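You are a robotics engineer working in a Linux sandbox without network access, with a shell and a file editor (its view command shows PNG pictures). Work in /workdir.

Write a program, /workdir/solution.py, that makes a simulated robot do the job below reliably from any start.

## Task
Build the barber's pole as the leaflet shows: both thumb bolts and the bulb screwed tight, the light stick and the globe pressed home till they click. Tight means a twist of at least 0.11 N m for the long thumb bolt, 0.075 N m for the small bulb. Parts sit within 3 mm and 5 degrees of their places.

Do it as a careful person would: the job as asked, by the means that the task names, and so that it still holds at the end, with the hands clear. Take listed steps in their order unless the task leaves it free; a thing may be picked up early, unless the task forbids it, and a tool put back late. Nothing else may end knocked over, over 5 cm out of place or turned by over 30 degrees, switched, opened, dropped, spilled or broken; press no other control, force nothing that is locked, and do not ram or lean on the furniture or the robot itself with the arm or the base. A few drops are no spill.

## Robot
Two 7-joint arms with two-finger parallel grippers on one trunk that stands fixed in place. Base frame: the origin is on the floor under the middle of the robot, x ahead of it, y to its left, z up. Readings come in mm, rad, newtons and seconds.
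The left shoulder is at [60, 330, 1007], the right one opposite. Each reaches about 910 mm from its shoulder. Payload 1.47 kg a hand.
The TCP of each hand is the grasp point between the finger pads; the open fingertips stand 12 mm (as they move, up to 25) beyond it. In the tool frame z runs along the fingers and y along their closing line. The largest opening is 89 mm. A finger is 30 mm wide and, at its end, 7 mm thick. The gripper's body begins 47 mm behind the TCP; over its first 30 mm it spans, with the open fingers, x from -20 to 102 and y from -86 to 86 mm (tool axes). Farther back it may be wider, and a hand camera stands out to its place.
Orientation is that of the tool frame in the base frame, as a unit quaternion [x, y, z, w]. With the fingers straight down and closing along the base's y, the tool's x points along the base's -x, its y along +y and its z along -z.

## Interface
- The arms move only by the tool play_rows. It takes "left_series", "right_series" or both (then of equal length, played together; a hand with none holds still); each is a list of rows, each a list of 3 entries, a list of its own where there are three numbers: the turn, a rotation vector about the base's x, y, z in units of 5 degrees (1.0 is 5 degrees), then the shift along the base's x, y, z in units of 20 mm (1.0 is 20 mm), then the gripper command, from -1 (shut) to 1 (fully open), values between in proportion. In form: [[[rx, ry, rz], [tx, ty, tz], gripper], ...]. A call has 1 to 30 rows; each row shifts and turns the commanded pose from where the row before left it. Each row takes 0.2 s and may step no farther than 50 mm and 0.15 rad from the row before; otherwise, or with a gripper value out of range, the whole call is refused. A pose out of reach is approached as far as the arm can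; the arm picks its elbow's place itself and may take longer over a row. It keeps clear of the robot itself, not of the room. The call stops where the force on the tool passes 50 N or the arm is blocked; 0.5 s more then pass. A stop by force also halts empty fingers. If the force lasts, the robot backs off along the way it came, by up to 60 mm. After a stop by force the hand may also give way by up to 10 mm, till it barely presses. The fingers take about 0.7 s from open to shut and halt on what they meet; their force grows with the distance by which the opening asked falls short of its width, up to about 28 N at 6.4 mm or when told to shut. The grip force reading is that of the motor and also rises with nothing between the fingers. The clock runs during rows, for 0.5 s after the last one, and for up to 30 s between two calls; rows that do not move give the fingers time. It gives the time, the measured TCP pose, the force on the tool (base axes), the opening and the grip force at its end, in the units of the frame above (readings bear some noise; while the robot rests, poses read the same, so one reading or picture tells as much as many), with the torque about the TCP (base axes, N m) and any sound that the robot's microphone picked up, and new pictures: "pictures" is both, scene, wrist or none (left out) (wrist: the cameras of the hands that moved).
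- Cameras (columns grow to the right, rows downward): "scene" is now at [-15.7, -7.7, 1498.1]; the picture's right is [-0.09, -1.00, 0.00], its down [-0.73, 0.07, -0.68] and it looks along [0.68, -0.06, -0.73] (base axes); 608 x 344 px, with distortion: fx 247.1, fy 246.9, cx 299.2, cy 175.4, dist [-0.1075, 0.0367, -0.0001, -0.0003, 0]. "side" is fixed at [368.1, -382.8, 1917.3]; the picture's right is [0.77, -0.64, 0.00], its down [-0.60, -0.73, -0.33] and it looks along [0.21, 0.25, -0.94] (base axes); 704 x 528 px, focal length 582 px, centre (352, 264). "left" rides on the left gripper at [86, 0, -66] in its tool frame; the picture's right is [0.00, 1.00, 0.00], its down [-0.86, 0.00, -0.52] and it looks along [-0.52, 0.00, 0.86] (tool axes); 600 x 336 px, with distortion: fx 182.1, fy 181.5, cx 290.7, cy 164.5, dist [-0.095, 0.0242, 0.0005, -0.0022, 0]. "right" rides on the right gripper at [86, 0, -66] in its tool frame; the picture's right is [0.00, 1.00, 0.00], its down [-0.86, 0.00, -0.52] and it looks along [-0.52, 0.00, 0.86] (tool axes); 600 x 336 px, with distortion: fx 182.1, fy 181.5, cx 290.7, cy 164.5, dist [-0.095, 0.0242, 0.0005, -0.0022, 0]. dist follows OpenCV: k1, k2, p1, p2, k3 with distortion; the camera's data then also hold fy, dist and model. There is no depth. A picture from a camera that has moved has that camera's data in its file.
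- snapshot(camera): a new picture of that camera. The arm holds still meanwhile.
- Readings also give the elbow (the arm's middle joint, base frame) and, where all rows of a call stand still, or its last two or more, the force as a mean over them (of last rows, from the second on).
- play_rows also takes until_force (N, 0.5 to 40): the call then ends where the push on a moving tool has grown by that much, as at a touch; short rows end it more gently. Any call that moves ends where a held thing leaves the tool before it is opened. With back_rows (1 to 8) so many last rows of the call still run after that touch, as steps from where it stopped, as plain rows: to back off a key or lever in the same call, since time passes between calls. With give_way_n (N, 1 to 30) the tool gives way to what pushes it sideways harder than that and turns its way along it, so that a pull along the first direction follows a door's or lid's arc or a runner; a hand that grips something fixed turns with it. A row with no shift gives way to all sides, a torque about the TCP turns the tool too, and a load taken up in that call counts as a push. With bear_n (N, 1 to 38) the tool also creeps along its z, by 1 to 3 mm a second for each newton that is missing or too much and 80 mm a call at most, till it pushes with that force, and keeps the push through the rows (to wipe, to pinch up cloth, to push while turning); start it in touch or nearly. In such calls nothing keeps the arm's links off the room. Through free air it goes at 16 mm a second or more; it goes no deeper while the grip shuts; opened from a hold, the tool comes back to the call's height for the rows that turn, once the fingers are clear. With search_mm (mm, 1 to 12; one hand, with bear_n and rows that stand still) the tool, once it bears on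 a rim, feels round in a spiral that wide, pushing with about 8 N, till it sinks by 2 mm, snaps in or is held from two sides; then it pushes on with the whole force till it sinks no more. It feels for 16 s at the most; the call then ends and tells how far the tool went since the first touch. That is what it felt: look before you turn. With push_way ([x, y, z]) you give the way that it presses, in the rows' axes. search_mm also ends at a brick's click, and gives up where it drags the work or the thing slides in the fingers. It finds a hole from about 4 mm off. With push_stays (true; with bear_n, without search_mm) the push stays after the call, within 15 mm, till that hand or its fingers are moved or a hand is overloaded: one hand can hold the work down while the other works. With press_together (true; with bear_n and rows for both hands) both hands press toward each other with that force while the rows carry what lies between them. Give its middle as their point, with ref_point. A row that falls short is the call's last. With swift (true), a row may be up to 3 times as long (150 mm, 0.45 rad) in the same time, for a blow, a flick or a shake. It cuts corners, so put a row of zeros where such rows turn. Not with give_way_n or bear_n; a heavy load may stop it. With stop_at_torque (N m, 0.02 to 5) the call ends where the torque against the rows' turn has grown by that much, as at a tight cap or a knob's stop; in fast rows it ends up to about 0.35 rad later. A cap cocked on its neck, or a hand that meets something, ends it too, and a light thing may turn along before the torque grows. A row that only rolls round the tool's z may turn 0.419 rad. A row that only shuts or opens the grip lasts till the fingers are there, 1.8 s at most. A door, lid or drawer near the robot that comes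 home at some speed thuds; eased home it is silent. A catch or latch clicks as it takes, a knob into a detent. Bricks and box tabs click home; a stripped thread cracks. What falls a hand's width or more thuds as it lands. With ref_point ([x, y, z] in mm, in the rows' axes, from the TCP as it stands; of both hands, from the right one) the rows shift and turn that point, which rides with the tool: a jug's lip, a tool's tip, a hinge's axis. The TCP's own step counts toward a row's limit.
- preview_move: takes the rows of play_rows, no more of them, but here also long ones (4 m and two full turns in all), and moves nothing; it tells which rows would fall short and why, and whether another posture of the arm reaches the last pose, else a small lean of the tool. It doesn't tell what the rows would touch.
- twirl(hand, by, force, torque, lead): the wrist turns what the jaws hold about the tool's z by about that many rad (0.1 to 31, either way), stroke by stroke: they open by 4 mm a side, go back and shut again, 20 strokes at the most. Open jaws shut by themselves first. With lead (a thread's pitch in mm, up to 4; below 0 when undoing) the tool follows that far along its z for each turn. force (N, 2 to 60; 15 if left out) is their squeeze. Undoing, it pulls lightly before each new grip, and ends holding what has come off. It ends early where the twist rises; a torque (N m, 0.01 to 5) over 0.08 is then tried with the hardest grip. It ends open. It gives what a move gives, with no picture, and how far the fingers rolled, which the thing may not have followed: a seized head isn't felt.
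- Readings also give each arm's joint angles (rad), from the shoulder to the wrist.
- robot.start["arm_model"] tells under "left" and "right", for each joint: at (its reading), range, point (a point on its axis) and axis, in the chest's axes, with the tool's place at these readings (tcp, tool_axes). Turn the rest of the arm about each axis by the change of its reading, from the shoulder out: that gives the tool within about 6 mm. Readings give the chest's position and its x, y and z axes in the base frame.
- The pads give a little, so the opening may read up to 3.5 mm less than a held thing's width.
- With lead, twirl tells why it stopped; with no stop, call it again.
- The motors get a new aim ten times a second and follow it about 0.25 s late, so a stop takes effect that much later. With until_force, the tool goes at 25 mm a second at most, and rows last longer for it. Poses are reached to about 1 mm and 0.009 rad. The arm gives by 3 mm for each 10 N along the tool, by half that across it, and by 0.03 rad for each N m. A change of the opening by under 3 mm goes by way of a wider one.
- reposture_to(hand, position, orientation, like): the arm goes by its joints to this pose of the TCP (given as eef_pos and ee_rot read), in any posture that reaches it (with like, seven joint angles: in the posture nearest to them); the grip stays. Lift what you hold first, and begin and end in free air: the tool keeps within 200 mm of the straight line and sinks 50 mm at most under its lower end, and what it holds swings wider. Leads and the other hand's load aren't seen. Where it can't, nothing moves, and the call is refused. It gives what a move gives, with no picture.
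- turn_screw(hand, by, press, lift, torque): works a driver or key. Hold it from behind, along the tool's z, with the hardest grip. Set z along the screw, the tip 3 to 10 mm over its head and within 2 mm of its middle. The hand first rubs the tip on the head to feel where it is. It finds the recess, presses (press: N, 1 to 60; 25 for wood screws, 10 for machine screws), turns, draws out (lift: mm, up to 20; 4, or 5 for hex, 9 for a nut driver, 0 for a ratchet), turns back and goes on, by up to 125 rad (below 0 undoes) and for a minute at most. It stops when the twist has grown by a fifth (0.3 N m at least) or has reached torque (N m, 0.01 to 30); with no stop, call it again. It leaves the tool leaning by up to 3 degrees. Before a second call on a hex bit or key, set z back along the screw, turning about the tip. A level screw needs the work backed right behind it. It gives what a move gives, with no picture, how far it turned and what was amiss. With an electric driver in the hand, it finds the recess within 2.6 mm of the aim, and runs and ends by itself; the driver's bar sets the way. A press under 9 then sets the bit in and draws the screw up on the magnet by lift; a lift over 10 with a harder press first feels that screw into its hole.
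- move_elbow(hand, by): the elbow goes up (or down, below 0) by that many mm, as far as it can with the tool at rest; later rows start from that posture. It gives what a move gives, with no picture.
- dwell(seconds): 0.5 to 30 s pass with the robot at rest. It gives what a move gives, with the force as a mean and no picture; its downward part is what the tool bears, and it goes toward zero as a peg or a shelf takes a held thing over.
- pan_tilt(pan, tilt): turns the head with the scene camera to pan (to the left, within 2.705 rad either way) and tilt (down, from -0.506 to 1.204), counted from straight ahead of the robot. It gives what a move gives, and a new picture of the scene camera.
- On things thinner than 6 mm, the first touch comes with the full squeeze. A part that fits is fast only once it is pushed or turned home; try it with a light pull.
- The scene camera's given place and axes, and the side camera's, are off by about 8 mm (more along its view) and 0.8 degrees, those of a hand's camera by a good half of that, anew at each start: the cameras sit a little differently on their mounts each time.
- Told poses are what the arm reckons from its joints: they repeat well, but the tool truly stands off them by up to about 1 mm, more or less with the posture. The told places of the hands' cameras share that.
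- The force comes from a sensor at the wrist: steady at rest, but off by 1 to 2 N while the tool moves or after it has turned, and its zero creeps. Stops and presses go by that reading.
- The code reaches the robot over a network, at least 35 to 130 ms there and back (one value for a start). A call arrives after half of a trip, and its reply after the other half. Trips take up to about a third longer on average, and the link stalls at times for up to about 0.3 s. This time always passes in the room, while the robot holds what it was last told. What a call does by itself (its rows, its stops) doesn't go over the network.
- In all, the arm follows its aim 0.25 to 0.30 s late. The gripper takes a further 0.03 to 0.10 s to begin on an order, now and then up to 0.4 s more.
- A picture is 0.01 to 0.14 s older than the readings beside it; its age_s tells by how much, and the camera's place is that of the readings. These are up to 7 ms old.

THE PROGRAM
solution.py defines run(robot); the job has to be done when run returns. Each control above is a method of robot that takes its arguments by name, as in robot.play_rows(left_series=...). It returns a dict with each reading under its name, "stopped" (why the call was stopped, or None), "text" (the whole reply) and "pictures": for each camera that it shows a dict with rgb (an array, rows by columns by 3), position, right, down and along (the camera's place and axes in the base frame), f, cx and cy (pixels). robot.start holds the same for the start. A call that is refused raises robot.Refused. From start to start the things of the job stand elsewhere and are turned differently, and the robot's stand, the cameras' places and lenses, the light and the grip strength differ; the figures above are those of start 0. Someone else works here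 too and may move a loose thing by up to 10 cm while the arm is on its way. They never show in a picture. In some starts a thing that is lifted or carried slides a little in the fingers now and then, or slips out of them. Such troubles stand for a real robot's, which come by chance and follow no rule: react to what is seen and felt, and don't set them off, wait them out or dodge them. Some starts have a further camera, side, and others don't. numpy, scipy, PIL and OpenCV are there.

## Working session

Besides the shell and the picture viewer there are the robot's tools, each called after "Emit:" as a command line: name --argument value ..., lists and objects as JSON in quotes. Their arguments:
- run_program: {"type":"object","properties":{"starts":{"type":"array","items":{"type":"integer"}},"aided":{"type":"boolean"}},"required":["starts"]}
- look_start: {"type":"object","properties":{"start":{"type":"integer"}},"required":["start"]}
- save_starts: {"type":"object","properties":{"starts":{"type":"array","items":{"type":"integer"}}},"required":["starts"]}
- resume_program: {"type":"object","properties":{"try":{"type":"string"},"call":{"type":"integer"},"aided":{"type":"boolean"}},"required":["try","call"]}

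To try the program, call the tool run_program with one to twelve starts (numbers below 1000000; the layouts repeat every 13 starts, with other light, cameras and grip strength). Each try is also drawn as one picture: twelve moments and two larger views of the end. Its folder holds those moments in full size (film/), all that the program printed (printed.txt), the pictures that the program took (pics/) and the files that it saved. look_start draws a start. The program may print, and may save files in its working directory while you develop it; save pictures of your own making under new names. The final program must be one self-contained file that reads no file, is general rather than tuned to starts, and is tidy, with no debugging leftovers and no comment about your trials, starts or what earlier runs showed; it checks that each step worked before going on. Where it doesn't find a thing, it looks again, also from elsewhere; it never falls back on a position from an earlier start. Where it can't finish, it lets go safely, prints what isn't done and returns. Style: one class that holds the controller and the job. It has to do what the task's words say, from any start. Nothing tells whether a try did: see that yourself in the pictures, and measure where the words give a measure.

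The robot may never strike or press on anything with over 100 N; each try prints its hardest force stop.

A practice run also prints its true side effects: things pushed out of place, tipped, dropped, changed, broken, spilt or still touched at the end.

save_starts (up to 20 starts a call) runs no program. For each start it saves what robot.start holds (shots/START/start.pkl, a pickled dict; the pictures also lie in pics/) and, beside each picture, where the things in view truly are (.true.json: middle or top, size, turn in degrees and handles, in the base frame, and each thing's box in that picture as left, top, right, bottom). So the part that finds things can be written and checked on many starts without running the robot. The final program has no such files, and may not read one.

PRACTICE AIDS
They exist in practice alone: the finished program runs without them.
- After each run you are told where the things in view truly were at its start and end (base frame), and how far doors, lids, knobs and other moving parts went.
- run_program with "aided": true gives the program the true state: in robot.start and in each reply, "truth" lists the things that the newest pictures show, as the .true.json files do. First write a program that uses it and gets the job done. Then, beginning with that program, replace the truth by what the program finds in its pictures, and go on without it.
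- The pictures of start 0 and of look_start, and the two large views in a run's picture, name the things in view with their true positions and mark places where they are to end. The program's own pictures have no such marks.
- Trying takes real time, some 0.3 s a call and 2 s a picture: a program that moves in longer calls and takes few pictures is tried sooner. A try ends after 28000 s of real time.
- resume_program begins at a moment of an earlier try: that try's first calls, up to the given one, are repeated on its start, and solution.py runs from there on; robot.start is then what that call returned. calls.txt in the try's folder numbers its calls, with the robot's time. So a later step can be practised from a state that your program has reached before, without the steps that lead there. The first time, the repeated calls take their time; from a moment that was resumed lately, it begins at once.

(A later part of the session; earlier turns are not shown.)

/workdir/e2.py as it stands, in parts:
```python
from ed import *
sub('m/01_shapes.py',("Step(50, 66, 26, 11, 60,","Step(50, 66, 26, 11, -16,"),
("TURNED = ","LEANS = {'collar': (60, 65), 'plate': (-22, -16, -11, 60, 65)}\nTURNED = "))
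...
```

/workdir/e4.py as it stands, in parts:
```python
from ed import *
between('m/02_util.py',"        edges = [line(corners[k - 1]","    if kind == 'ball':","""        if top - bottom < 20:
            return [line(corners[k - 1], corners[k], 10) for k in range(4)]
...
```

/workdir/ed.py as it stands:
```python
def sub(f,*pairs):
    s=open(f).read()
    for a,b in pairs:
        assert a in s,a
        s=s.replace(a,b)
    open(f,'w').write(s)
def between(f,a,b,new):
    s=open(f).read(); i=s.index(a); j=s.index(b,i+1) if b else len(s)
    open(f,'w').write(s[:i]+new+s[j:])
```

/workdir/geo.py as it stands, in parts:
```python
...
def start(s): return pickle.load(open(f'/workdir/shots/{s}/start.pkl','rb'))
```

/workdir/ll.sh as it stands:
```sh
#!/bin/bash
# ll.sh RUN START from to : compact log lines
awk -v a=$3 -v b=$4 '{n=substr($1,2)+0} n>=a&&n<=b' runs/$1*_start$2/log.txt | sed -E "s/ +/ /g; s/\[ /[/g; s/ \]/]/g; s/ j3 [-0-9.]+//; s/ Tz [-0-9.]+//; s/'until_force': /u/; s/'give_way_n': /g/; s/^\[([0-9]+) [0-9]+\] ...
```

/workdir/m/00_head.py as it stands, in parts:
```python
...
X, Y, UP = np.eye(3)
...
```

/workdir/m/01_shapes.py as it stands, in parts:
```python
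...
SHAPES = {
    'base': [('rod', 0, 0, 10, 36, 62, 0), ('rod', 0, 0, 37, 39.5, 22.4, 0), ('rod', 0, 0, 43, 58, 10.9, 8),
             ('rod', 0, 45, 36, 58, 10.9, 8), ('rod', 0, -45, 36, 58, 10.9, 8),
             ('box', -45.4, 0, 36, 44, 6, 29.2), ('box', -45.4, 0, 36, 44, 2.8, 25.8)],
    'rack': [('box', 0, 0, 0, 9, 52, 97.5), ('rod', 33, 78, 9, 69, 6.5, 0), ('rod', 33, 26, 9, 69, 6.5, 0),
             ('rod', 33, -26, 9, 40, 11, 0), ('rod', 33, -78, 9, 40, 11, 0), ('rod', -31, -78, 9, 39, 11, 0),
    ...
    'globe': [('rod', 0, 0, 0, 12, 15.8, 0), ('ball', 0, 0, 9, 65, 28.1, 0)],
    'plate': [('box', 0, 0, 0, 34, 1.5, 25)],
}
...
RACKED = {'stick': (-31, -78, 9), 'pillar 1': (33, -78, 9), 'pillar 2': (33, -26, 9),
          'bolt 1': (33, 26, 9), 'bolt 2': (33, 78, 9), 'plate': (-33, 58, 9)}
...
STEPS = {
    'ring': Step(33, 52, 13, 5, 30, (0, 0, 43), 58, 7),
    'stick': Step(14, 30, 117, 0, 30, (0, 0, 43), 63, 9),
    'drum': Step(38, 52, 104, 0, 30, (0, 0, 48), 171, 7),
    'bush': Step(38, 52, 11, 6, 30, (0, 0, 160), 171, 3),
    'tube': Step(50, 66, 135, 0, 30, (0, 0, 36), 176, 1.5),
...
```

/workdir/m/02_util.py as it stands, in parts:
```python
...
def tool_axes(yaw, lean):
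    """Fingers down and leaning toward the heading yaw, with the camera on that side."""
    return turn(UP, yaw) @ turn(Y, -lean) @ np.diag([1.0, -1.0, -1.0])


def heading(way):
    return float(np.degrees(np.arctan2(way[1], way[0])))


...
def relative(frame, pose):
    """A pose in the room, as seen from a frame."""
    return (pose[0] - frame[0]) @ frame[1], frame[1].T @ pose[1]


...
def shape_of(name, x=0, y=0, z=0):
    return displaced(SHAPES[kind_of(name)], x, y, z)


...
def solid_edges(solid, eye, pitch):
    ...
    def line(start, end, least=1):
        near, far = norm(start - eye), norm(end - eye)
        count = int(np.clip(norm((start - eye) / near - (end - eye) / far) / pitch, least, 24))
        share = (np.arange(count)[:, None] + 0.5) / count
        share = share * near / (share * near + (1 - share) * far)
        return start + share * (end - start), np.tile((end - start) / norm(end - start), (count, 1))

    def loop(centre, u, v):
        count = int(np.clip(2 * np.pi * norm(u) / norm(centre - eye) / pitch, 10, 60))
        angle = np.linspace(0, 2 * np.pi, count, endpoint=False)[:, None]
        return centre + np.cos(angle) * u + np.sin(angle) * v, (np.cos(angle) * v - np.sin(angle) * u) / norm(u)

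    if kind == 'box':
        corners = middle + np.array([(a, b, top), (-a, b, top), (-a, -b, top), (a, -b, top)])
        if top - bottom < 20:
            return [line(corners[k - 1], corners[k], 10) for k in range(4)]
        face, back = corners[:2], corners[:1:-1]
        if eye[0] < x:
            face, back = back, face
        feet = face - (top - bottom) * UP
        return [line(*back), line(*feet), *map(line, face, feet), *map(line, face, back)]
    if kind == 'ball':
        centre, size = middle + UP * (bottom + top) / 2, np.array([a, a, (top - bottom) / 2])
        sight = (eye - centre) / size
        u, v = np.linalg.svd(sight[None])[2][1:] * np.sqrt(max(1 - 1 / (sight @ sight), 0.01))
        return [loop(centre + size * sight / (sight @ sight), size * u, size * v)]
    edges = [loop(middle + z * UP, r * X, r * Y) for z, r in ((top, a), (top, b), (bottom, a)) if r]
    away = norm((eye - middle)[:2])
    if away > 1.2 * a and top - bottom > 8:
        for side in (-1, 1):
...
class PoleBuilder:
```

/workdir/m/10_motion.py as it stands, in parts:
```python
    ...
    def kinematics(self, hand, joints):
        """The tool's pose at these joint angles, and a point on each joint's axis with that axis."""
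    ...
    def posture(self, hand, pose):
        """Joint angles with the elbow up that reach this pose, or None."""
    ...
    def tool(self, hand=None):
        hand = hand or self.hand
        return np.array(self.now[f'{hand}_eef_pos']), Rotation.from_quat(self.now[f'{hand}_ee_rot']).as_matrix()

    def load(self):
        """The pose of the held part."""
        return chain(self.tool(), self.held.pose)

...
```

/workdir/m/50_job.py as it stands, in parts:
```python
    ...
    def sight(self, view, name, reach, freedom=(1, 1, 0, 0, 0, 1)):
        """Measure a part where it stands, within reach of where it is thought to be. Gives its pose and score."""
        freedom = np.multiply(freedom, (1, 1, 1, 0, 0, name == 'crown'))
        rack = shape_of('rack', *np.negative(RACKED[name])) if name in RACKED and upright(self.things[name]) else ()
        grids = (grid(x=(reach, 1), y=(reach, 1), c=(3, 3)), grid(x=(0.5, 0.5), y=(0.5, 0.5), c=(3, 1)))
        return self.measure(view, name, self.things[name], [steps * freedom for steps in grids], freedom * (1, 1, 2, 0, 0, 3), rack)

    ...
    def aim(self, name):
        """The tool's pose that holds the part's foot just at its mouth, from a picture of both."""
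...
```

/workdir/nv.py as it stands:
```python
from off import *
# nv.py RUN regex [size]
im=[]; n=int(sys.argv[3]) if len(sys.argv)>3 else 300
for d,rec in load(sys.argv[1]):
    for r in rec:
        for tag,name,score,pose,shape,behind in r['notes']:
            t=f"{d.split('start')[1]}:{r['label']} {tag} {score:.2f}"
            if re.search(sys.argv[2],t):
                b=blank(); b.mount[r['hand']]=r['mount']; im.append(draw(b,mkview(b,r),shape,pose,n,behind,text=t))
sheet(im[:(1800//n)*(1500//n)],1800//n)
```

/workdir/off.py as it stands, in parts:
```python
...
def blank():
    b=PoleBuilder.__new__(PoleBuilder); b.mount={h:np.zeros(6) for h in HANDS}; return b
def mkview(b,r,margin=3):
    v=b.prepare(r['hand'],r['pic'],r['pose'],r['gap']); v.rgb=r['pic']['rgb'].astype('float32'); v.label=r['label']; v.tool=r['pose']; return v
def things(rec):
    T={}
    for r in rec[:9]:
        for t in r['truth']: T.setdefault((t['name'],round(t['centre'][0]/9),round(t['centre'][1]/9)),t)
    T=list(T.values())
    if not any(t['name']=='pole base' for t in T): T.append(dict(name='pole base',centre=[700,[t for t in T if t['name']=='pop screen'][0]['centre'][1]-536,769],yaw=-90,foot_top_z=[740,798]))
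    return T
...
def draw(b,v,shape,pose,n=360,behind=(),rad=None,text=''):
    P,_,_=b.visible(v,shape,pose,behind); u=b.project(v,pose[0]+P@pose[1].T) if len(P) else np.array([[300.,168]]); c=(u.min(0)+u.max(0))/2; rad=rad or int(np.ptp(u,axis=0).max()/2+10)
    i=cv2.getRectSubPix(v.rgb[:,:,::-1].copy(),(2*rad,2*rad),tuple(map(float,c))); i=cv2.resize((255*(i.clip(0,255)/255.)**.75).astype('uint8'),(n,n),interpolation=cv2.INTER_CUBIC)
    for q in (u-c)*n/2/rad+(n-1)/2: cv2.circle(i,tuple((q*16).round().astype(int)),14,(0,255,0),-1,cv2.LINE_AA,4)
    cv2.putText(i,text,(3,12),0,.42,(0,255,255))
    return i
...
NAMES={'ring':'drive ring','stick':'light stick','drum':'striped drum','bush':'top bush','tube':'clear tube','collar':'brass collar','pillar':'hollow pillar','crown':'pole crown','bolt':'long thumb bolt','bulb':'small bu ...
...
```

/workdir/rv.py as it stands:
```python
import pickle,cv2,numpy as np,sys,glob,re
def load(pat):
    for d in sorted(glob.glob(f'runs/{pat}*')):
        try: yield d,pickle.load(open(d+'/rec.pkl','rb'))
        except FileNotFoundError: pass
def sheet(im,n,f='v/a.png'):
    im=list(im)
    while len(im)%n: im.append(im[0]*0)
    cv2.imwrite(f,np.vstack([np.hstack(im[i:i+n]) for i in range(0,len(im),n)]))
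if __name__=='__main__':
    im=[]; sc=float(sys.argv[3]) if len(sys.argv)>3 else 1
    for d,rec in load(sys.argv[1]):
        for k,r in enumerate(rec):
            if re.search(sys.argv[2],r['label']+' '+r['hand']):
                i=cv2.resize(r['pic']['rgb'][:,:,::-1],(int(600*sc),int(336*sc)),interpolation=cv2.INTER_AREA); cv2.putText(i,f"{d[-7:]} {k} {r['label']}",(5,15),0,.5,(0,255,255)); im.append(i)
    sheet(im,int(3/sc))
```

```bash
cd /workdir; for s in 44 45 49 56; do echo == $s; n=$(grep -m1 "PLAN plate" runs/025_start$s/log.txt | tr -d '[' | cut -d' ' -f1); bash ll.sh 025 $s $n 9999 140 | grep -E "PLAN|u8.*STOP|seat|examine" | head -9; done
```

```text
== 44
608 seat globe dz -0.3 0.51 [698.2 10 943.7] tilt [0 0.1] yaw -0.2 T[1.8 0 0.3] t0
608 PLAN plate right lean 16 take 10 put -0 0.2s clutter 68
622 r {u8} [651.7 -13.8 954.2] F [-0.3 0.2 0.2] gap 50.0 27.8 foot [-45.1 -23.9 176.9] T[0.9 0.7 0.1] t0 STOP
626 r {u8} [658.7 -231.5 917.2] F [0.3 0 -0.3] gap 0.0 22.8 STOP
639 examine plate 0.56 [655.2 -232.2 749] tilt [0 0] yaw 10.3 C[620.0, -221.0, 748.0] t94
639 PLAN plate right lean 16 take 10 put -0 0.1s clutter 68
661 examine plate 0.52 [654.2 -229.6 749] tilt [0 0] yaw 9.5 C[620.0, -221.0, 748.0] t94
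661 PLAN plate right lean 16 take 9 put -0 0.1s clutter 68
683 examine plate 0.49 [654.4 -229 749] tilt [0 0] yaw 9.9 C[620.0, -221.0, 748.0] t94
== 45
621 seat globe dz -1.1 0.57 [700.6 -90.2 942.7] tilt [-0.2 0] yaw -0.4 T[-0.6 0.2 1.3] t0
621 PLAN plate right lean 16 take -0 put -0 0.1s clutter 68
634 r {u8} [653.8 -88.8 907.7] F [-1.7 -0.3 0.5] gap 49.9 27.8 foot [-44.9 1.2 129.6] T[0.5 0.7 0.6] t0 STOP
654 examine plate 0.58 [582.1 -312.2 749] tilt [0 0] yaw 0.6 T[-0.1 0.2 0] t0
654 PLAN plate right lean 22 take 1 put -0 0.1s clutter 68
829 seat plate dz 1.0 0.55 [654.4 -90.1 776.8] tilt [-0 -0] yaw -1.1 T[0.6 0.1 -0.8] t0
== 49
1340 seat globe dz -0.1 0.58 [700.6 9.7 942.9] tilt [0.1 0.1] yaw -0.5 T[-0.6 0.3 1.1] t0
1340 PLAN plate right lean 22 take -29 put -0 0.1s clutter 68
1353 r {u8} [652.6 10.7 887.8] F [-0.3 -0.2 -0.3] gap 50.0 28.0 foot [-45.5 -0.4 110.1] T[-1.2 0.3 -0.1] t0 STOP
1369 examine plate 0.60 [732.5 -150.8 749] tilt [0 0] yaw -28.8 T[-0.5 0.8 0] t0
1369 PLAN plate right lean 22 take -29 put -0 0.1s clutter 68
1740 examine plate 0.57 [734.5 -147 749] tilt [0 0] yaw -28.4 T[-0.5 0 0] t0
1740 PLAN plate right lean 22 take -28 put -0 0.1s clutter 68
1753 r {u8} [653.5 13.2 891.4] F [-1.8 0.2 -0.3] gap 50.0 27.4 foot [-46.6 -0.4 113.4] T[-1.2 -0.1 -4.4] t0 STOP
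1769 examine plate 0.55 [734.5 -147 749] tilt [0 0] yaw -29.2 T[-0.5 2 0] t0
== 56
535 seat globe dz -0.5 0.73 [538.6 -452.5 943] tilt [-0.1 0] yaw -45.8 T[-1.6 0.5 1] t0
535 PLAN plate right lean 11 take -41 put -0 0.0s clutter 79
554 examine plate 0.60 [289.8 -470.5 749] tilt [0 0] yaw -41.0 T[-1.8 0.5 0] t0
554 PLAN plate right lean 11 take -41 put -0 0.1s clutter 79
567 r {u8} [507 -418.8 917] F [-0.9 0.4 0.7] gap 50.1 27.7 foot [-45.2 0.9 140.2] T[-0.9 0.1 -0.7] t1 STOP
583 examine plate 0.61 [290.6 -470.7 749] tilt [0 0] yaw -40.6 T[-1.6 0.7 0] t0
583 PLAN plate right lean 11 take -41 put -0 0.1s clutter 79
596 r {u8} [506 -419.4 916.7] F [-0.9 0.4 0.9] gap 50.1 27.8 foot [-45.1 -0.5 140.3] T[0.1 1.1 0.2] t1 STOP
612 examine plate 0.59 [290.6 -470.7 749] tilt [0 0] yaw -40.6 T[-1.6 0.7 0] t0
```

```bash
cd /workdir; cat > t13.py <<'EOF'
from off import *
import json
seen={}
for f in glob.glob('shots/*/pics/*.true.json')+glob.glob('shots/*/*.true.json'):
    s=int(f.split('/')[1])
    J=json.load(open(f)); J=J if isinstance(J,list) else [v for v in J.values() if isinstance(v,list)][0]
    for t in J:
        c=t.get('centre') or t.get('top')
        if c and c[2]>1050 and s%13 in(4,6): seen[s%13,t['name']]=(c,t.get('size'))
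for d,rec in list(load('025_start45'))+list(load('024_start43')):
    for r in rec:
        for t in r['truth']:
            if 'centre' in t and t['centre'][2]>1090 and t['name'] not in NAMES.values(): seen[int(d[-2:])%13,t['name']]=(t['centre'],t['size'])
for k,v in sorted(seen.items()): print(k,v)
S=pickle.load(open('shots/5/start.pkl','rb')); b=PoleBuilder(SimpleNamespace(start=S))
for lean in (-16,-22,-28):
  for z in (787,950,1089):
    j=b.posture('right',(np.array([580,-312,z]),tool_axes(180.5,lean)))
    print(lean,z,j,None if j is None else b.kinematics('right',j)[1][[3,5],0].round().ravel())
print(b.arms['right'].points)
EOF
python3 t13.py; sed -n '655,665p' runs/025_start45/calls.txt | cut -c1-200; ls runs/025_start45/film
```

```text
(4, 'pomade tin') ([-225.0, -412.0, 1119.0], [61.0, 61.0, 20.0])
(6, 'pomade tin') ([132.0, -600.0, 1119.0], [61.0, 61.0, 20.0])
(6, 'pomade tin lid') ([132.0, -600.0, 1127.0], [61.0, 61.0, 10.0])
-16 787 [-0.27  0.35  0.27  2.29 -0.35  0.24 -2.85] [ 207. -356. 1264.  442. -335. 1004.]
-16 950 None None
-16 1089 None None
-22 787 [-0.25  0.35  0.2   2.35 -0.57  0.08 -2.66] [ 206. -356. 1265.  425. -349.  991.]
-22 950 None None
-22 1089 [ 0.67 -0.19 -0.58  1.99 -0.16  0.93 -3.  ] [  69. -360. 1303.  418. -324. 1290.]
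-28 787 [ 0.04  0.36 -0.14  2.39 -0.8  -0.12 -2.42] [ 212. -332. 1263.  414. -364.  978.]
-28 950 [ 0.56 -0.09 -0.53  2.37 -0.15  0.36 -3.  ] [  91. -342. 1303.  398. -324. 1133.]
-28 1089 [ 0.45 -0.24 -0.38  2.1  -0.16  0.77 -3.  ] [  49. -357. 1303.  398. -324. 1272.]
[[  59.87 -330.02 1006.9 ]
 [  59.87 -330.02 1006.9 ]
 [ -73.59 -215.97 1241.5 ]
 [ -45.4  -247.28 1272.8 ]
 [ 198.8  -497.68 1304.4 ]
 [ 198.8  -497.68 1304.4 ]
 [ 252.78 -551.4  1207.6 ]]
655 1265.3 s play_rows
656 1269.5 s reposture_to
657 1270.7 s play_rows
658 1282.2 s play_rows
659 1282.2 s snapshot
660 1284.0 s play_rows
661 1286.2 s play_rows
662 1287.7 s play_rows
663 1287.8 s snapshot
664 1290.5 s play_rows
665 1292.7 s play_rows
00_0s.png
01_39s.png
02_82s.png
03_140s.png
04_239s.png
05_339s.png
06_529s.png
07_729s.png
08_902s.png
09_1057s.png
10_1306s.png
11_1470s.png
```

```bash
cd /workdir; for s in 45 44 48; do n=$(grep -m1 "PLAN plate" runs/025_start$s/log.txt | tr -d '[' | cut -d' ' -f1); awk -v a=$n '{n=substr($1,2)+0} n>a&&n<a+48&&/j3/' runs/025_start$s/log.txt | sed -E 's/^\[([0-9]+).*j3 ([-0-9.]{1,5}).*/\1:\2/' | tr '\n' ' '; echo; done;  awk '/j3/' runs/025_start4[4-8]/log.txt | sed -E 's/^\[([0-9]+).*j3 ([-0-9.]+).*/\1 \2/' | awk '$1<570 && ($2>0.45||$2<-0.45)' | wc -l
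```

```text
622:0.068 623:-0.86 624:-0.86 625:-2.17 627:-2.25 628:-2.37 629:-2.37 631:-2.08 632:-1.22 633:-0.01 634:0.0 635:0.007 636:0.042 637:-0.78 638:-2.02 639:-2.37 640:-2.37 641:-2.17 642:-1.22 643:0.003 644:0.002 645:0.026 647:0.023 648:0.002 649:-0.00 651:-0.00 652:-0.00 653:-0.01 655:-0.01 656:-0.57 657:-0.57 658:-1.83 660:-1.92 661:-2.03 662:-2.03 664:-1.75 665:-1.17 666:0.0 667:-0.02 
609:0.035 610:-0.73 611:-0.73 612:-0.55 614:-0.51 615:-0.46 616:-0.46 618:-0.58 619:-0.71 620:-0.71 621:-2.12 622:-1.96 623:-1.96 624:-1.97 625:-0.66 626:-0.59 627:-0.64 628:-0.05 629:-0.05 630:-0.02 632:-0.03 633:0.0 634:0.01 636:0.012 637:-0.05 638:0.01 640:-0.04 641:-0.68 642:-0.68 643:-0.51 645:-0.48 646:-0.42 647:-0.42 648:-0.42 649:-0.66 650:-0.07 651:-0.07 652:-0.01 654:-0.05 655:0.007 
579:-0.00 580:0.031 581:0.031 582:-0.00 584:-0.01 585:-0.01 586:-0.00 588:-0.00 589:0.047 590:0.024 591:0.035 592:0.044 593:0.075 594:0.007 595:-0.02 596:-0.02 597:-0.02 598:-0.00 599:0.059 600:-0.04 601:-0.04 602:-0.03 604:-0.03 605:0.0 606:0.002 608:0.005 609:-0.06 610:-0.05 612:-0.05 613:0.033 614:0.033 615:-0.00 617:-0.00 618:-0.00 619:0.003 621:-0.00 622:0.04 623:0.019 624:0.035 625:0.047 
17
```

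View /workdir/runs/025_start45/film/10_1306s.png

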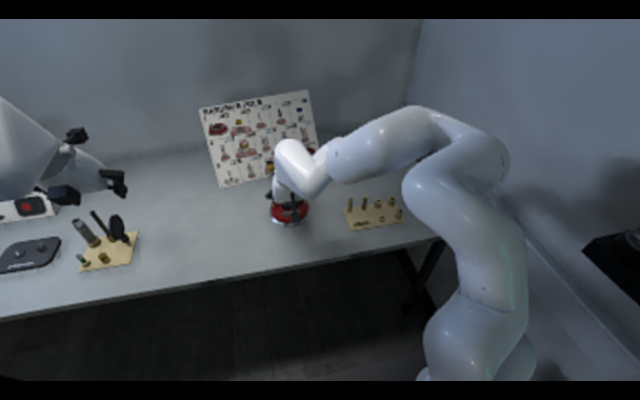

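```bash
cd /workdir; cat > t12.py <<'EOF'
from off import *
im=[]
for d,rec in list(load('021_start28'))+list(load('021_start34')):
  b=blank(); b.things={}; b.note=lambda *a:(setattr(b,'nt',a),print('   ',a[0],round(a[2],2),a[3][0],round(heading(a[3][1][:,0]),1)))
  first=True; k=0
  for r in rec:
    for tag,name,score,pose,shape,behind in r['notes'][:1]:
        if name!='plate' or k>3: continue
        k+=1
        b.mount[r['hand']]=r['mount']; v=mkview(b,r); b.tool=lambda:r['pose']
        print(r['label'],[ (t['centre'],t['yaw']) for t in r['truth'] if t['name'] in('name plate','pole base')])
        if first: b.things[name]=pose
        if tag=='sight':
            p,s=b.sight(v,name,6); print('   ',p[0],s)
            if first: im.append(draw(b,v,SHAPES[name],p,400,shape_of('rack', *np.negative(RACKED[name])))); p0=p
            b.held=SimpleNamespace(name=name,pose=relative(b.tool(),p0),skew=np.zeros(3)); first=False
        else:
            b.look=lambda:v; b.things['base']=r['notes'][1][3]; b.fitted={n:STEPS[n].seat for n in list(STEPS)[:-1]}
            b.aim(name); im.append(draw(b,v,SHAPES[name],b.load(),400)); im.append(draw(b,v,b.nt[4],b.nt[3],400)); im.append(draw(b,v,[('box',-45.4,0,36,44,12,29.2)],b.nt[3],400))
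sheet(im,4)
EOF
python3 t12.py
```

```text
603 plate [([657.0, -220.0, 766.0], -96.0), ([699.0, 9.0, 769.0], -91.0)]
    [ 656.83 -218.64  749.  ] 0.6575002286269012
606 plate [([657.0, -220.0, 766.0], -96.0), ([699.0, 9.0, 769.0], -91.0)]
    [ 656.75 -218.89  749.  ] 0.6234509541984404
608 plate [([657.0, -219.0, 766.0], -95.0), ([699.0, 9.0, 769.0], -91.0)]
    [ 657.22 -218.15  749.  ] 0.567483200592116
613 plate [([590.0, 11.0, 821.0], -91.0), ([699.0, 9.0, 769.0], -91.0)]
    hold 0.56 [589.28  12.19 804.48] -1.0
    pole 0.5 [699.31  11.32 739.62] -0.6
    mouth 0 [699.77  11.12 739.62] -1.2
614 plate [([625.0, -231.0, 766.0], -91.0), ([700.0, -90.0, 769.0], -91.0)]
    [ 625.68 -230.06  749.  ] 0.6122871078186384
617 plate [([625.0, -231.0, 766.0], -91.0), ([700.0, -90.0, 769.0], -91.0)]
    [ 625.65 -229.32  749.  ] 0.7037359789499316
619 plate [([626.0, -231.0, 766.0], -90.0), ([700.0, -90.0, 769.0], -91.0)]
    [ 624.84 -227.12  749.  ] 0.5494393054931505
624 plate [([591.0, -88.0, 823.0], -90.0), ([700.0, -90.0, 769.0], -91.0)]
    hold 0.54 [591.07 -87.96 805.56] -0.7
    pole 0.49 [699.5  -88.24 739.21] -0.7
    mouth 0 [700.25 -88.19 739.21] -1.2
```

View /workdir/v/a.png

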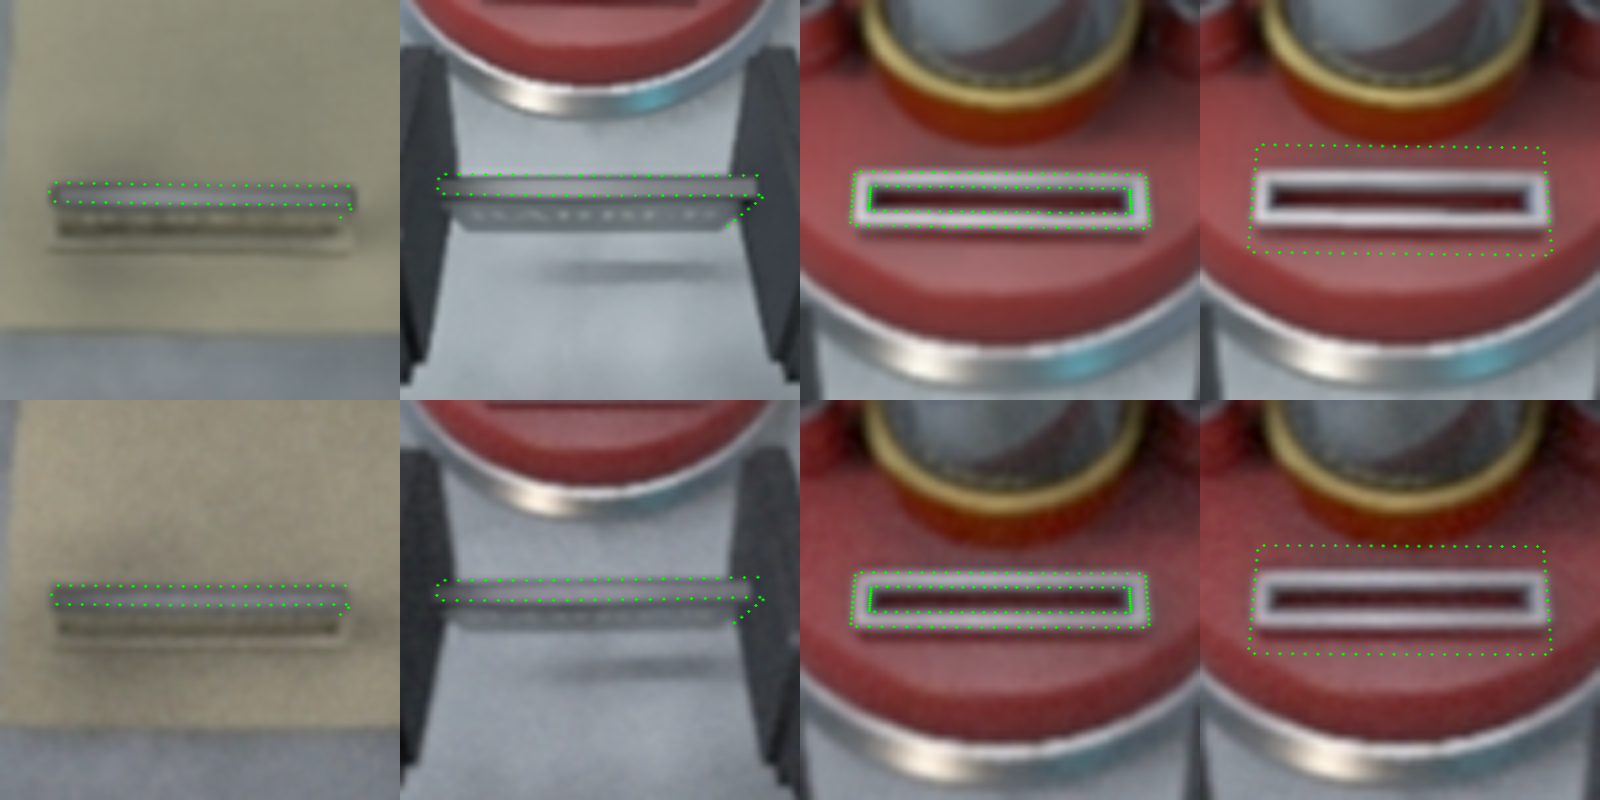

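```bash
cd /workdir; cat > e6.py <<'EOF'
from ed import *
between('m/02_util.py',"        if top - bottom < 20:","    if kind == 'ball':","""        tall = top - bottom > 20
        edges = [line(corners[k - 1], corners[k], 1 if tall else 10) for k in range(4)]
        face = corners[(corners[:, 0] > x) == (eye[0] > x)]
        feet = face - (top - bottom) * UP
        return edges + [line(*feet), *map(line, face, feet)] if tall else edges
""")
sub('m/01_shapes.py',("('box', 0, 0, 0, 34, 1.5, 25)","('box', 0, 0, 0, 34, 1.7, 25)"))
EOF
python3 e6.py; python3 t12.py
```

```text
603 plate [([657.0, -220.0, 766.0], -96.0), ([699.0, 9.0, 769.0], -91.0)]
    [ 657.01 -218.71  749.  ] 0.6821763613546163
606 plate [([657.0, -220.0, 766.0], -96.0), ([699.0, 9.0, 769.0], -91.0)]
    [ 656.78 -220.46  749.  ] 0.6346898170638868
608 plate [([657.0, -219.0, 766.0], -95.0), ([699.0, 9.0, 769.0], -91.0)]
    [ 657.4  -217.48  749.  ] 0.5588723512136154
613 plate [([590.0, 11.0, 821.0], -91.0), ([699.0, 9.0, 769.0], -91.0)]
    hold 0.64 [589.21  12.15 804.48] -1.0
    pole 0.5 [699.31  11.32 739.62] -0.6
    mouth 0 [699.77  11.12 739.62] -1.2
614 plate [([625.0, -231.0, 766.0], -91.0), ([700.0, -90.0, 769.0], -91.0)]
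    [ 625.7  -229.82  749.  ] 0.6369698050833376
617 plate [([625.0, -231.0, 766.0], -91.0), ([700.0, -90.0, 769.0], -91.0)]
    [ 625.7  -229.13  749.  ] 0.6432616147367799
619 plate [([626.0, -231.0, 766.0], -90.0), ([700.0, -90.0, 769.0], -91.0)]
    [ 625.86 -227.35  749.  ] 0.5818535973056796
624 plate [([591.0, -88.0, 823.0], -90.0), ([700.0, -90.0, 769.0], -91.0)]
    hold 0.58 [591.04 -87.72 805.55] -0.7
    pole 0.49 [699.5  -88.24 739.21] -0.7
    mouth 0 [700.25 -88.19 739.21] -1.2
```

```bash
cd /workdir; awk '{n=substr($1,2)+0} n>535&&n<575&&/j3/' runs/025_start56/log.txt | sed -E 's/^\[([0-9]+).*j3 ([-0-9.]{1,5}).*/\2/' | tr '\n' ' '; echo; bash ll.sh 025 49 0 1290 130 | grep -E "(PLAN|scan|examine|hold|seat|walls) (ring|bolt 2)| mid |HEARD" | head -60
```

```text
-0.00 -0.02 -0.02 -0.21 -0.20 -0.19 -0.19 -0.19 -0.11 0.003 0.003 0.0 -0.00 0.007 0.012 0.009 -0.03 -0.03 -0.22 -0.23 -0.22 -0.22 -0.20 -0.12 -0.00 -0.02 -0.02 -0.03 -0.03 -0.20 -0.21 -0.19 -0.19 
71 scan ring 0.61 [585 307.4 740] [0 0 1] yaw -0 T[1 -0.4 0] t0 2nd 0.13 2.0s
104 PLAN ring left lean 30 take 20 put -20 2.6s clutter 68
116 hold ring 0.00 [585.1 307.2 740.3] tilt [0.1 -0.2] yaw -0.2 T[0.9 -0.2 -0.3] t0
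118 HEARD thud
131 examine ring 0.76 [585.2 308.2 740] tilt [0 0] yaw -0.2 T[0.8 0.8 0] t0
131 mid [585.2 308.2 750] az 0 tilt nan
131 PLAN ring left lean 30 take 20 put -20 7.1s clutter 68
142 hold ring 0.00 [586.1 308.2 740.4] tilt [0 -0.1] yaw -0.2 T[-0.1 0.8 -0.4] t0
147 hold ring 0.51 [645.8 30 817.4] tilt [-0.1 -0.1] yaw -40.2 T[1.2 0 0.6] t0
159 seat ring dz -0.5 0.74 [699.2 9.3 781.6] tilt [-0.1 -0] yaw 0.3 T[0.8 0.7 1.4] t0
181 HEARD snap
497 PLAN bolt 2 right lean 35 take 11 put 20 4.1s clutter 68
508 hold bolt 2 0.00 [797.7 -164.4 744.5] tilt [0 -0.1] yaw -29.2 T[1.3 -0.6 4.5] t0
511 HEARD thud
519 examine bolt 2 0.11 [801.1 -164 749] tilt [0 0] yaw -29.2 C[610.0, -37.0, 747.0] t87
519 mid [801.1 -164 835.5] az 0 tilt 0.0
552 scan bolt 2 0.27 [682.1 -83.1 742] [-0.9 0.5 0] yaw 150 C[610.0, -37.0, 747.0] t87 2nd 0.22 11.7s
565 examine bolt 2 0.30 [682 -85.5 742] tilt [-49.6 28.5] yaw 150.1 C[610.0, -37.0, 747.0] t87
565 mid [607 -42.5 745.5] az 150 tilt 87.7
577 examine bolt 2 0.26 [673 -60.4 742] tilt [-52.6 22.5] yaw 156.8 C[610.0, -37.0, 747.0] t87
577 mid [593.5 -26.4 745.5] az 157 tilt 87.7
589 examine bolt 2 0.27 [528.1 -21.4 740.5] tilt [55.2 -14.8] yaw 165.0 C[610.0, -37.0, 747.0] t87
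589 mid [611.4 -43.7 734.9] az -15 tilt 93.7
601 examine bolt 2 0.15 [640.4 -69.4 742] tilt [-44.5 36] yaw 141.0 C[610.0, -37.0, 747.0] t87
601 mid [573.2 -15 745.5] az 141 tilt 87.7
619 scan bolt 2 0.24 [529.1 -4.6 742] [0.9 -0.3 0] yaw -20 C[610.0, -37.0, 747.0] t87 2nd 0.21 11.2s
631 examine bolt 2 0.20 [527.5 -6.4 742] tilt [54 -18.9] yaw -19.3 C[610.0, -37.0, 747.0] t87
631 mid [609.1 -34.9 745.5] az -19 tilt 87.7
643 examine bolt 2 0.30 [682.6 -84.7 742] tilt [-49.9 28] yaw 150.7 C[610.0, -37.0, 747.0] t87
643 mid [607.2 -42.4 745.5] az 151 tilt 87.7
647 examine bolt 2 0.02 [870.6 -93.1 739] tilt [0 0] yaw -2.0 T[-170.6 148.1 44] t0
647 mid [870.6 -93.1 825.5] az 0 tilt 0.0
647 PLAN bolt 2 left lean 60 take -29 put -10 2.1s clutter 68
656 hold bolt 2 0.00 [684.8 -84.3 743.3] tilt [-50 27.9] yaw 150.7 C[608.0, -41.0, 747.0] t87
680 examine bolt 2 0.32 [685.4 -81.7 742] tilt [-49.6 28.5] yaw 150.1 C[609.0, -41.0, 747.0] t87
680 mid [610.4 -38.6 745.5] az 150 tilt 87.7
714 scan bolt 2 0.30 [680.1 -89.6 742] [-0.8 0.5 0] yaw 147 C[609.0, -41.0, 747.0] t87 2nd 0.25 12.9s
727 examine bolt 2 0.29 [679.7 -90.6 742] tilt [-48 31.2] yaw 147.0 C[609.0, -41.0, 747.0] t87
727 mid [607.2 -43.5 745.5] az 147 tilt 87.7
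739 examine bolt 2 0.25 [668.3 -104.7 742] tilt [-43.7 37] yaw 139.7 C[609.0, -41.0, 747.0] t87
739 mid [602.3 -48.8 745.5] az 140 tilt 87.7
751 examine bolt 2 0.26 [550.1 -6.3 742] tilt [48.1 -31.1] yaw -32.9 C[609.0, -41.0, 747.0] t87
751 mid [622.7 -53.2 745.5] az -33 tilt 87.7
763 examine bolt 2 0.21 [529.9 -1.5 742] tilt [51.6 -24.9] yaw -25.7 C[609.0, -41.0, 747.0] t87
763 mid [607.7 -39 745.5] az -26 tilt 87.7
781 scan bolt 2 0.27 [684.6 -81.6 742] [-0.9 0.5 0] yaw 150 C[609.0, -41.0, 747.0] t87 2nd 0.26 12.3s
793 examine bolt 2 0.31 [685.4 -81.8 742] tilt [-49.6 28.6] yaw 150.0 C[609.0, -41.0, 747.0] t87
793 mid [610.5 -38.6 745.5] az 150 tilt 87.7
805 examine bolt 2 0.24 [530.4 -0.8 742] tilt [50.4 -27.2] yaw -28.4 C[609.0, -41.0, 747.0] t87
805 mid [606.5 -41.9 745.5] az -28 tilt 87.7
818 examine bolt 2 0.03 [488.9 111.8 739] tilt [0 0] yaw 1.0 C[609.0, -41.0, 747.0] t87
818 mid [488.9 111.8 825.5] az 0 tilt 0.0
831 examine bolt 2 0.05 [600 -304.6 739] tilt [0 0] yaw -2.0 C[609.0, -41.0, 747.0] t87
831 mid [600 -304.6 825.5] az 0 tilt 0.0
831 PLAN bolt 2 left lean 70 take -30 put 0 2.2s clutter 68
840 hold bolt 2 0.00 [686.1 -82.5 742.8] tilt [-49.6 28.6] yaw 150.1 C[610.0, -40.0, 747.0] t87
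864 examine bolt 2 0.33 [685.8 -80.7 742] tilt [-49.4 28.9] yaw 149.6 C[610.0, -40.0, 747.0] t87
864 mid [611.2 -37 745.5] az 150 tilt 87.7
898 scan bolt 2 0.29 [680.1 -88.1 742] [-0.8 0.5 0] yaw 147 C[610.0, -40.0, 747.0] t87 2nd 0.24 9.7s
911 examine bolt 2 0.36 [685.9 -81.3 742] tilt [-49.2 29.2] yaw 149.3 C[610.0, -40.0, 747.0] t87
```

```bash
cd /workdir; bash ll.sh 025 49 648 668 150; bash ll.sh 025 49 900 1290 130 | grep -E "PLAN|hold|seat" | head; python3 nv.py 025_start49 ':(565|656|680|751|911) ' 360
```

```text
648 r [865.4 -184.4 1036.3] F [0 -0.1 0.1] gap 88.9 0.0 
649  r repo [509 -330.3 1087.1] F [0.4 0 0.1] gap 88.9 0.2 
650  l repo [535 -2 1036.9] F [-6.5 5.2 0.3] gap 88.9 0.0 
651 l [535.1 -1.7 1037] F [-6.6 5.2 0.1] gap 34.3 0.1 
652 l {u8} [534.5 -1.9 822.5] F [0.1 0 -0.2] gap 34.3 0.0 
653 l {u4} [533.6 -1.3 798.1] F [0 0.3 -0.2] gap 34.3 0.1 
654 l {u4} [534.6 -1.6 768.4] F [-0.5 -0.7 1.7] gap 34.3 0.4 
655 l [535.4 -0.9 768.8] F [-0.2 0.9 3.7] gap 19.9 28.2 
656 hold bolt 2 0.00 [684.8 -84.3 743.3] tilt [-50 27.9] yaw 150.7 C[608.0, -41.0, 747.0] t87
657 l [535.1 -0.7 842.9] F [0 -0.2 -0.9] gap 19.9 28.3 foot [-18.3 -94 78.7] C[608.0, -41.0, 821.0] t87 
658 l [534.6 -0.6 1197.7] F [-0.2 -0.4 -0.6] gap 19.9 27.5 foot [-19.1 -94.1 433.2] C[607.0, -41.0, 1176.0] t87 
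659 REFUSED reposture_to it found no way there; nothing moved
659  l repo [534.6 -0.6 1197.7] F [-0.2 -0.4 -0.6] gap 19.9 27.5 foot [-19.1 -94.1 433.2] C[607.0, -41.0, 1176.0] t87 
660 l [554.4 -6.5 1197.5] F [-1.1 1.4 -0.8] gap 19.9 27.9 foot [-43.5 -144.1 407.5] C[608.0, -65.0, 1163.0] t78 
661 l {u8} [555.4 -5.3 1197.4] F [0 0.1 -0.2] gap 19.9 27.8 foot [-42.7 -142.9 407.2] C[609.0, -64.0, 1163.0] t78 
662 l [555.5 -5.4 1198.5] F [0 0 -0.4] gap 19.9 28.1 foot [-42.4 -142.9 408.5] C[609.0, -64.0, 1164.0] t78 
663 l [535.4 -0.2 1174.6] F [1.1 -1.4 -0.6] gap 19.9 28.3 foot [-18 -93.5 410.9] C[608.0, -41.0, 1152.0] t88 
664 l {u8} [535.7 -1.6 859.2] F [0.1 -0.3 -0.5] gap 19.9 27.9 foot [-17.7 -95.1 95.9] C[608.0, -42.0, 837.0] t88 
665 l {u3} [535.3 -1.7 769.7] F [0 0.2 0.4] gap 19.9 27.6 foot [-18.3 -95.2 5.5] C[608.0, -42.0, 747.0] t87 
666 l [535.1 -2.1 769.4] F [0 -1.2 1.9] gap 23.4 0.2 
667 l [535.4 -1.3 813.6] F [0.2 0.5 0.3] gap 23.4 0.2 
668 l [535.7 -1.3 1037.3] F [0.2 0.5 -0.6] gap 23.4 0.0 
1001 PLAN bolt 2 left lean 70 take -31 put 0 1.4s clutter 68
1010 hold bolt 2 0.00 [686.5 -81.9 742.8] tilt [-49.1 29.4] yaw 149.3 C[612.0, -37.0, 747.0] t87
1163 PLAN bolt 2 left lean 70 take -37 put 0 3.1s clutter 68
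1172 hold bolt 2 0.00 [679.2 -92.1 742.8] tilt [-46 34.1] yaw 143.3 C[609.0, -40.0, 747.0] t88
1178 hold bolt 2 0.57 [649 -33.6 953.6] tilt [-0 -0] yaw -0.0 T[-1 0.6 3.4] t0
1191 seat bolt 2 dz -0.8 0.63 [699.7 -35.3 781.2] tilt [-0.1 0.1] yaw -0.0 T[0.3 0.3 1.8] t0
1260 PLAN bulb right lean 30 take -0 put 30 4.2s clutter 68
1271 hold bulb 0.00 [607.1 -435.3 738] tilt [0 0.4] yaw -0.2 T[-0.1 0.3 2] t1
1276 hold bulb 0.53 [651.3 -17.7 975.2] tilt [0.2 -0.1] yaw 30.2 T[-0.3 -0.3 3.8] t0
1287 seat bulb dz -2.1 0.50 [700.8 10.2 946.9] tilt [0.2 0.1] yaw -0.3 T[-0.8 -0.2 3.1] t0
```

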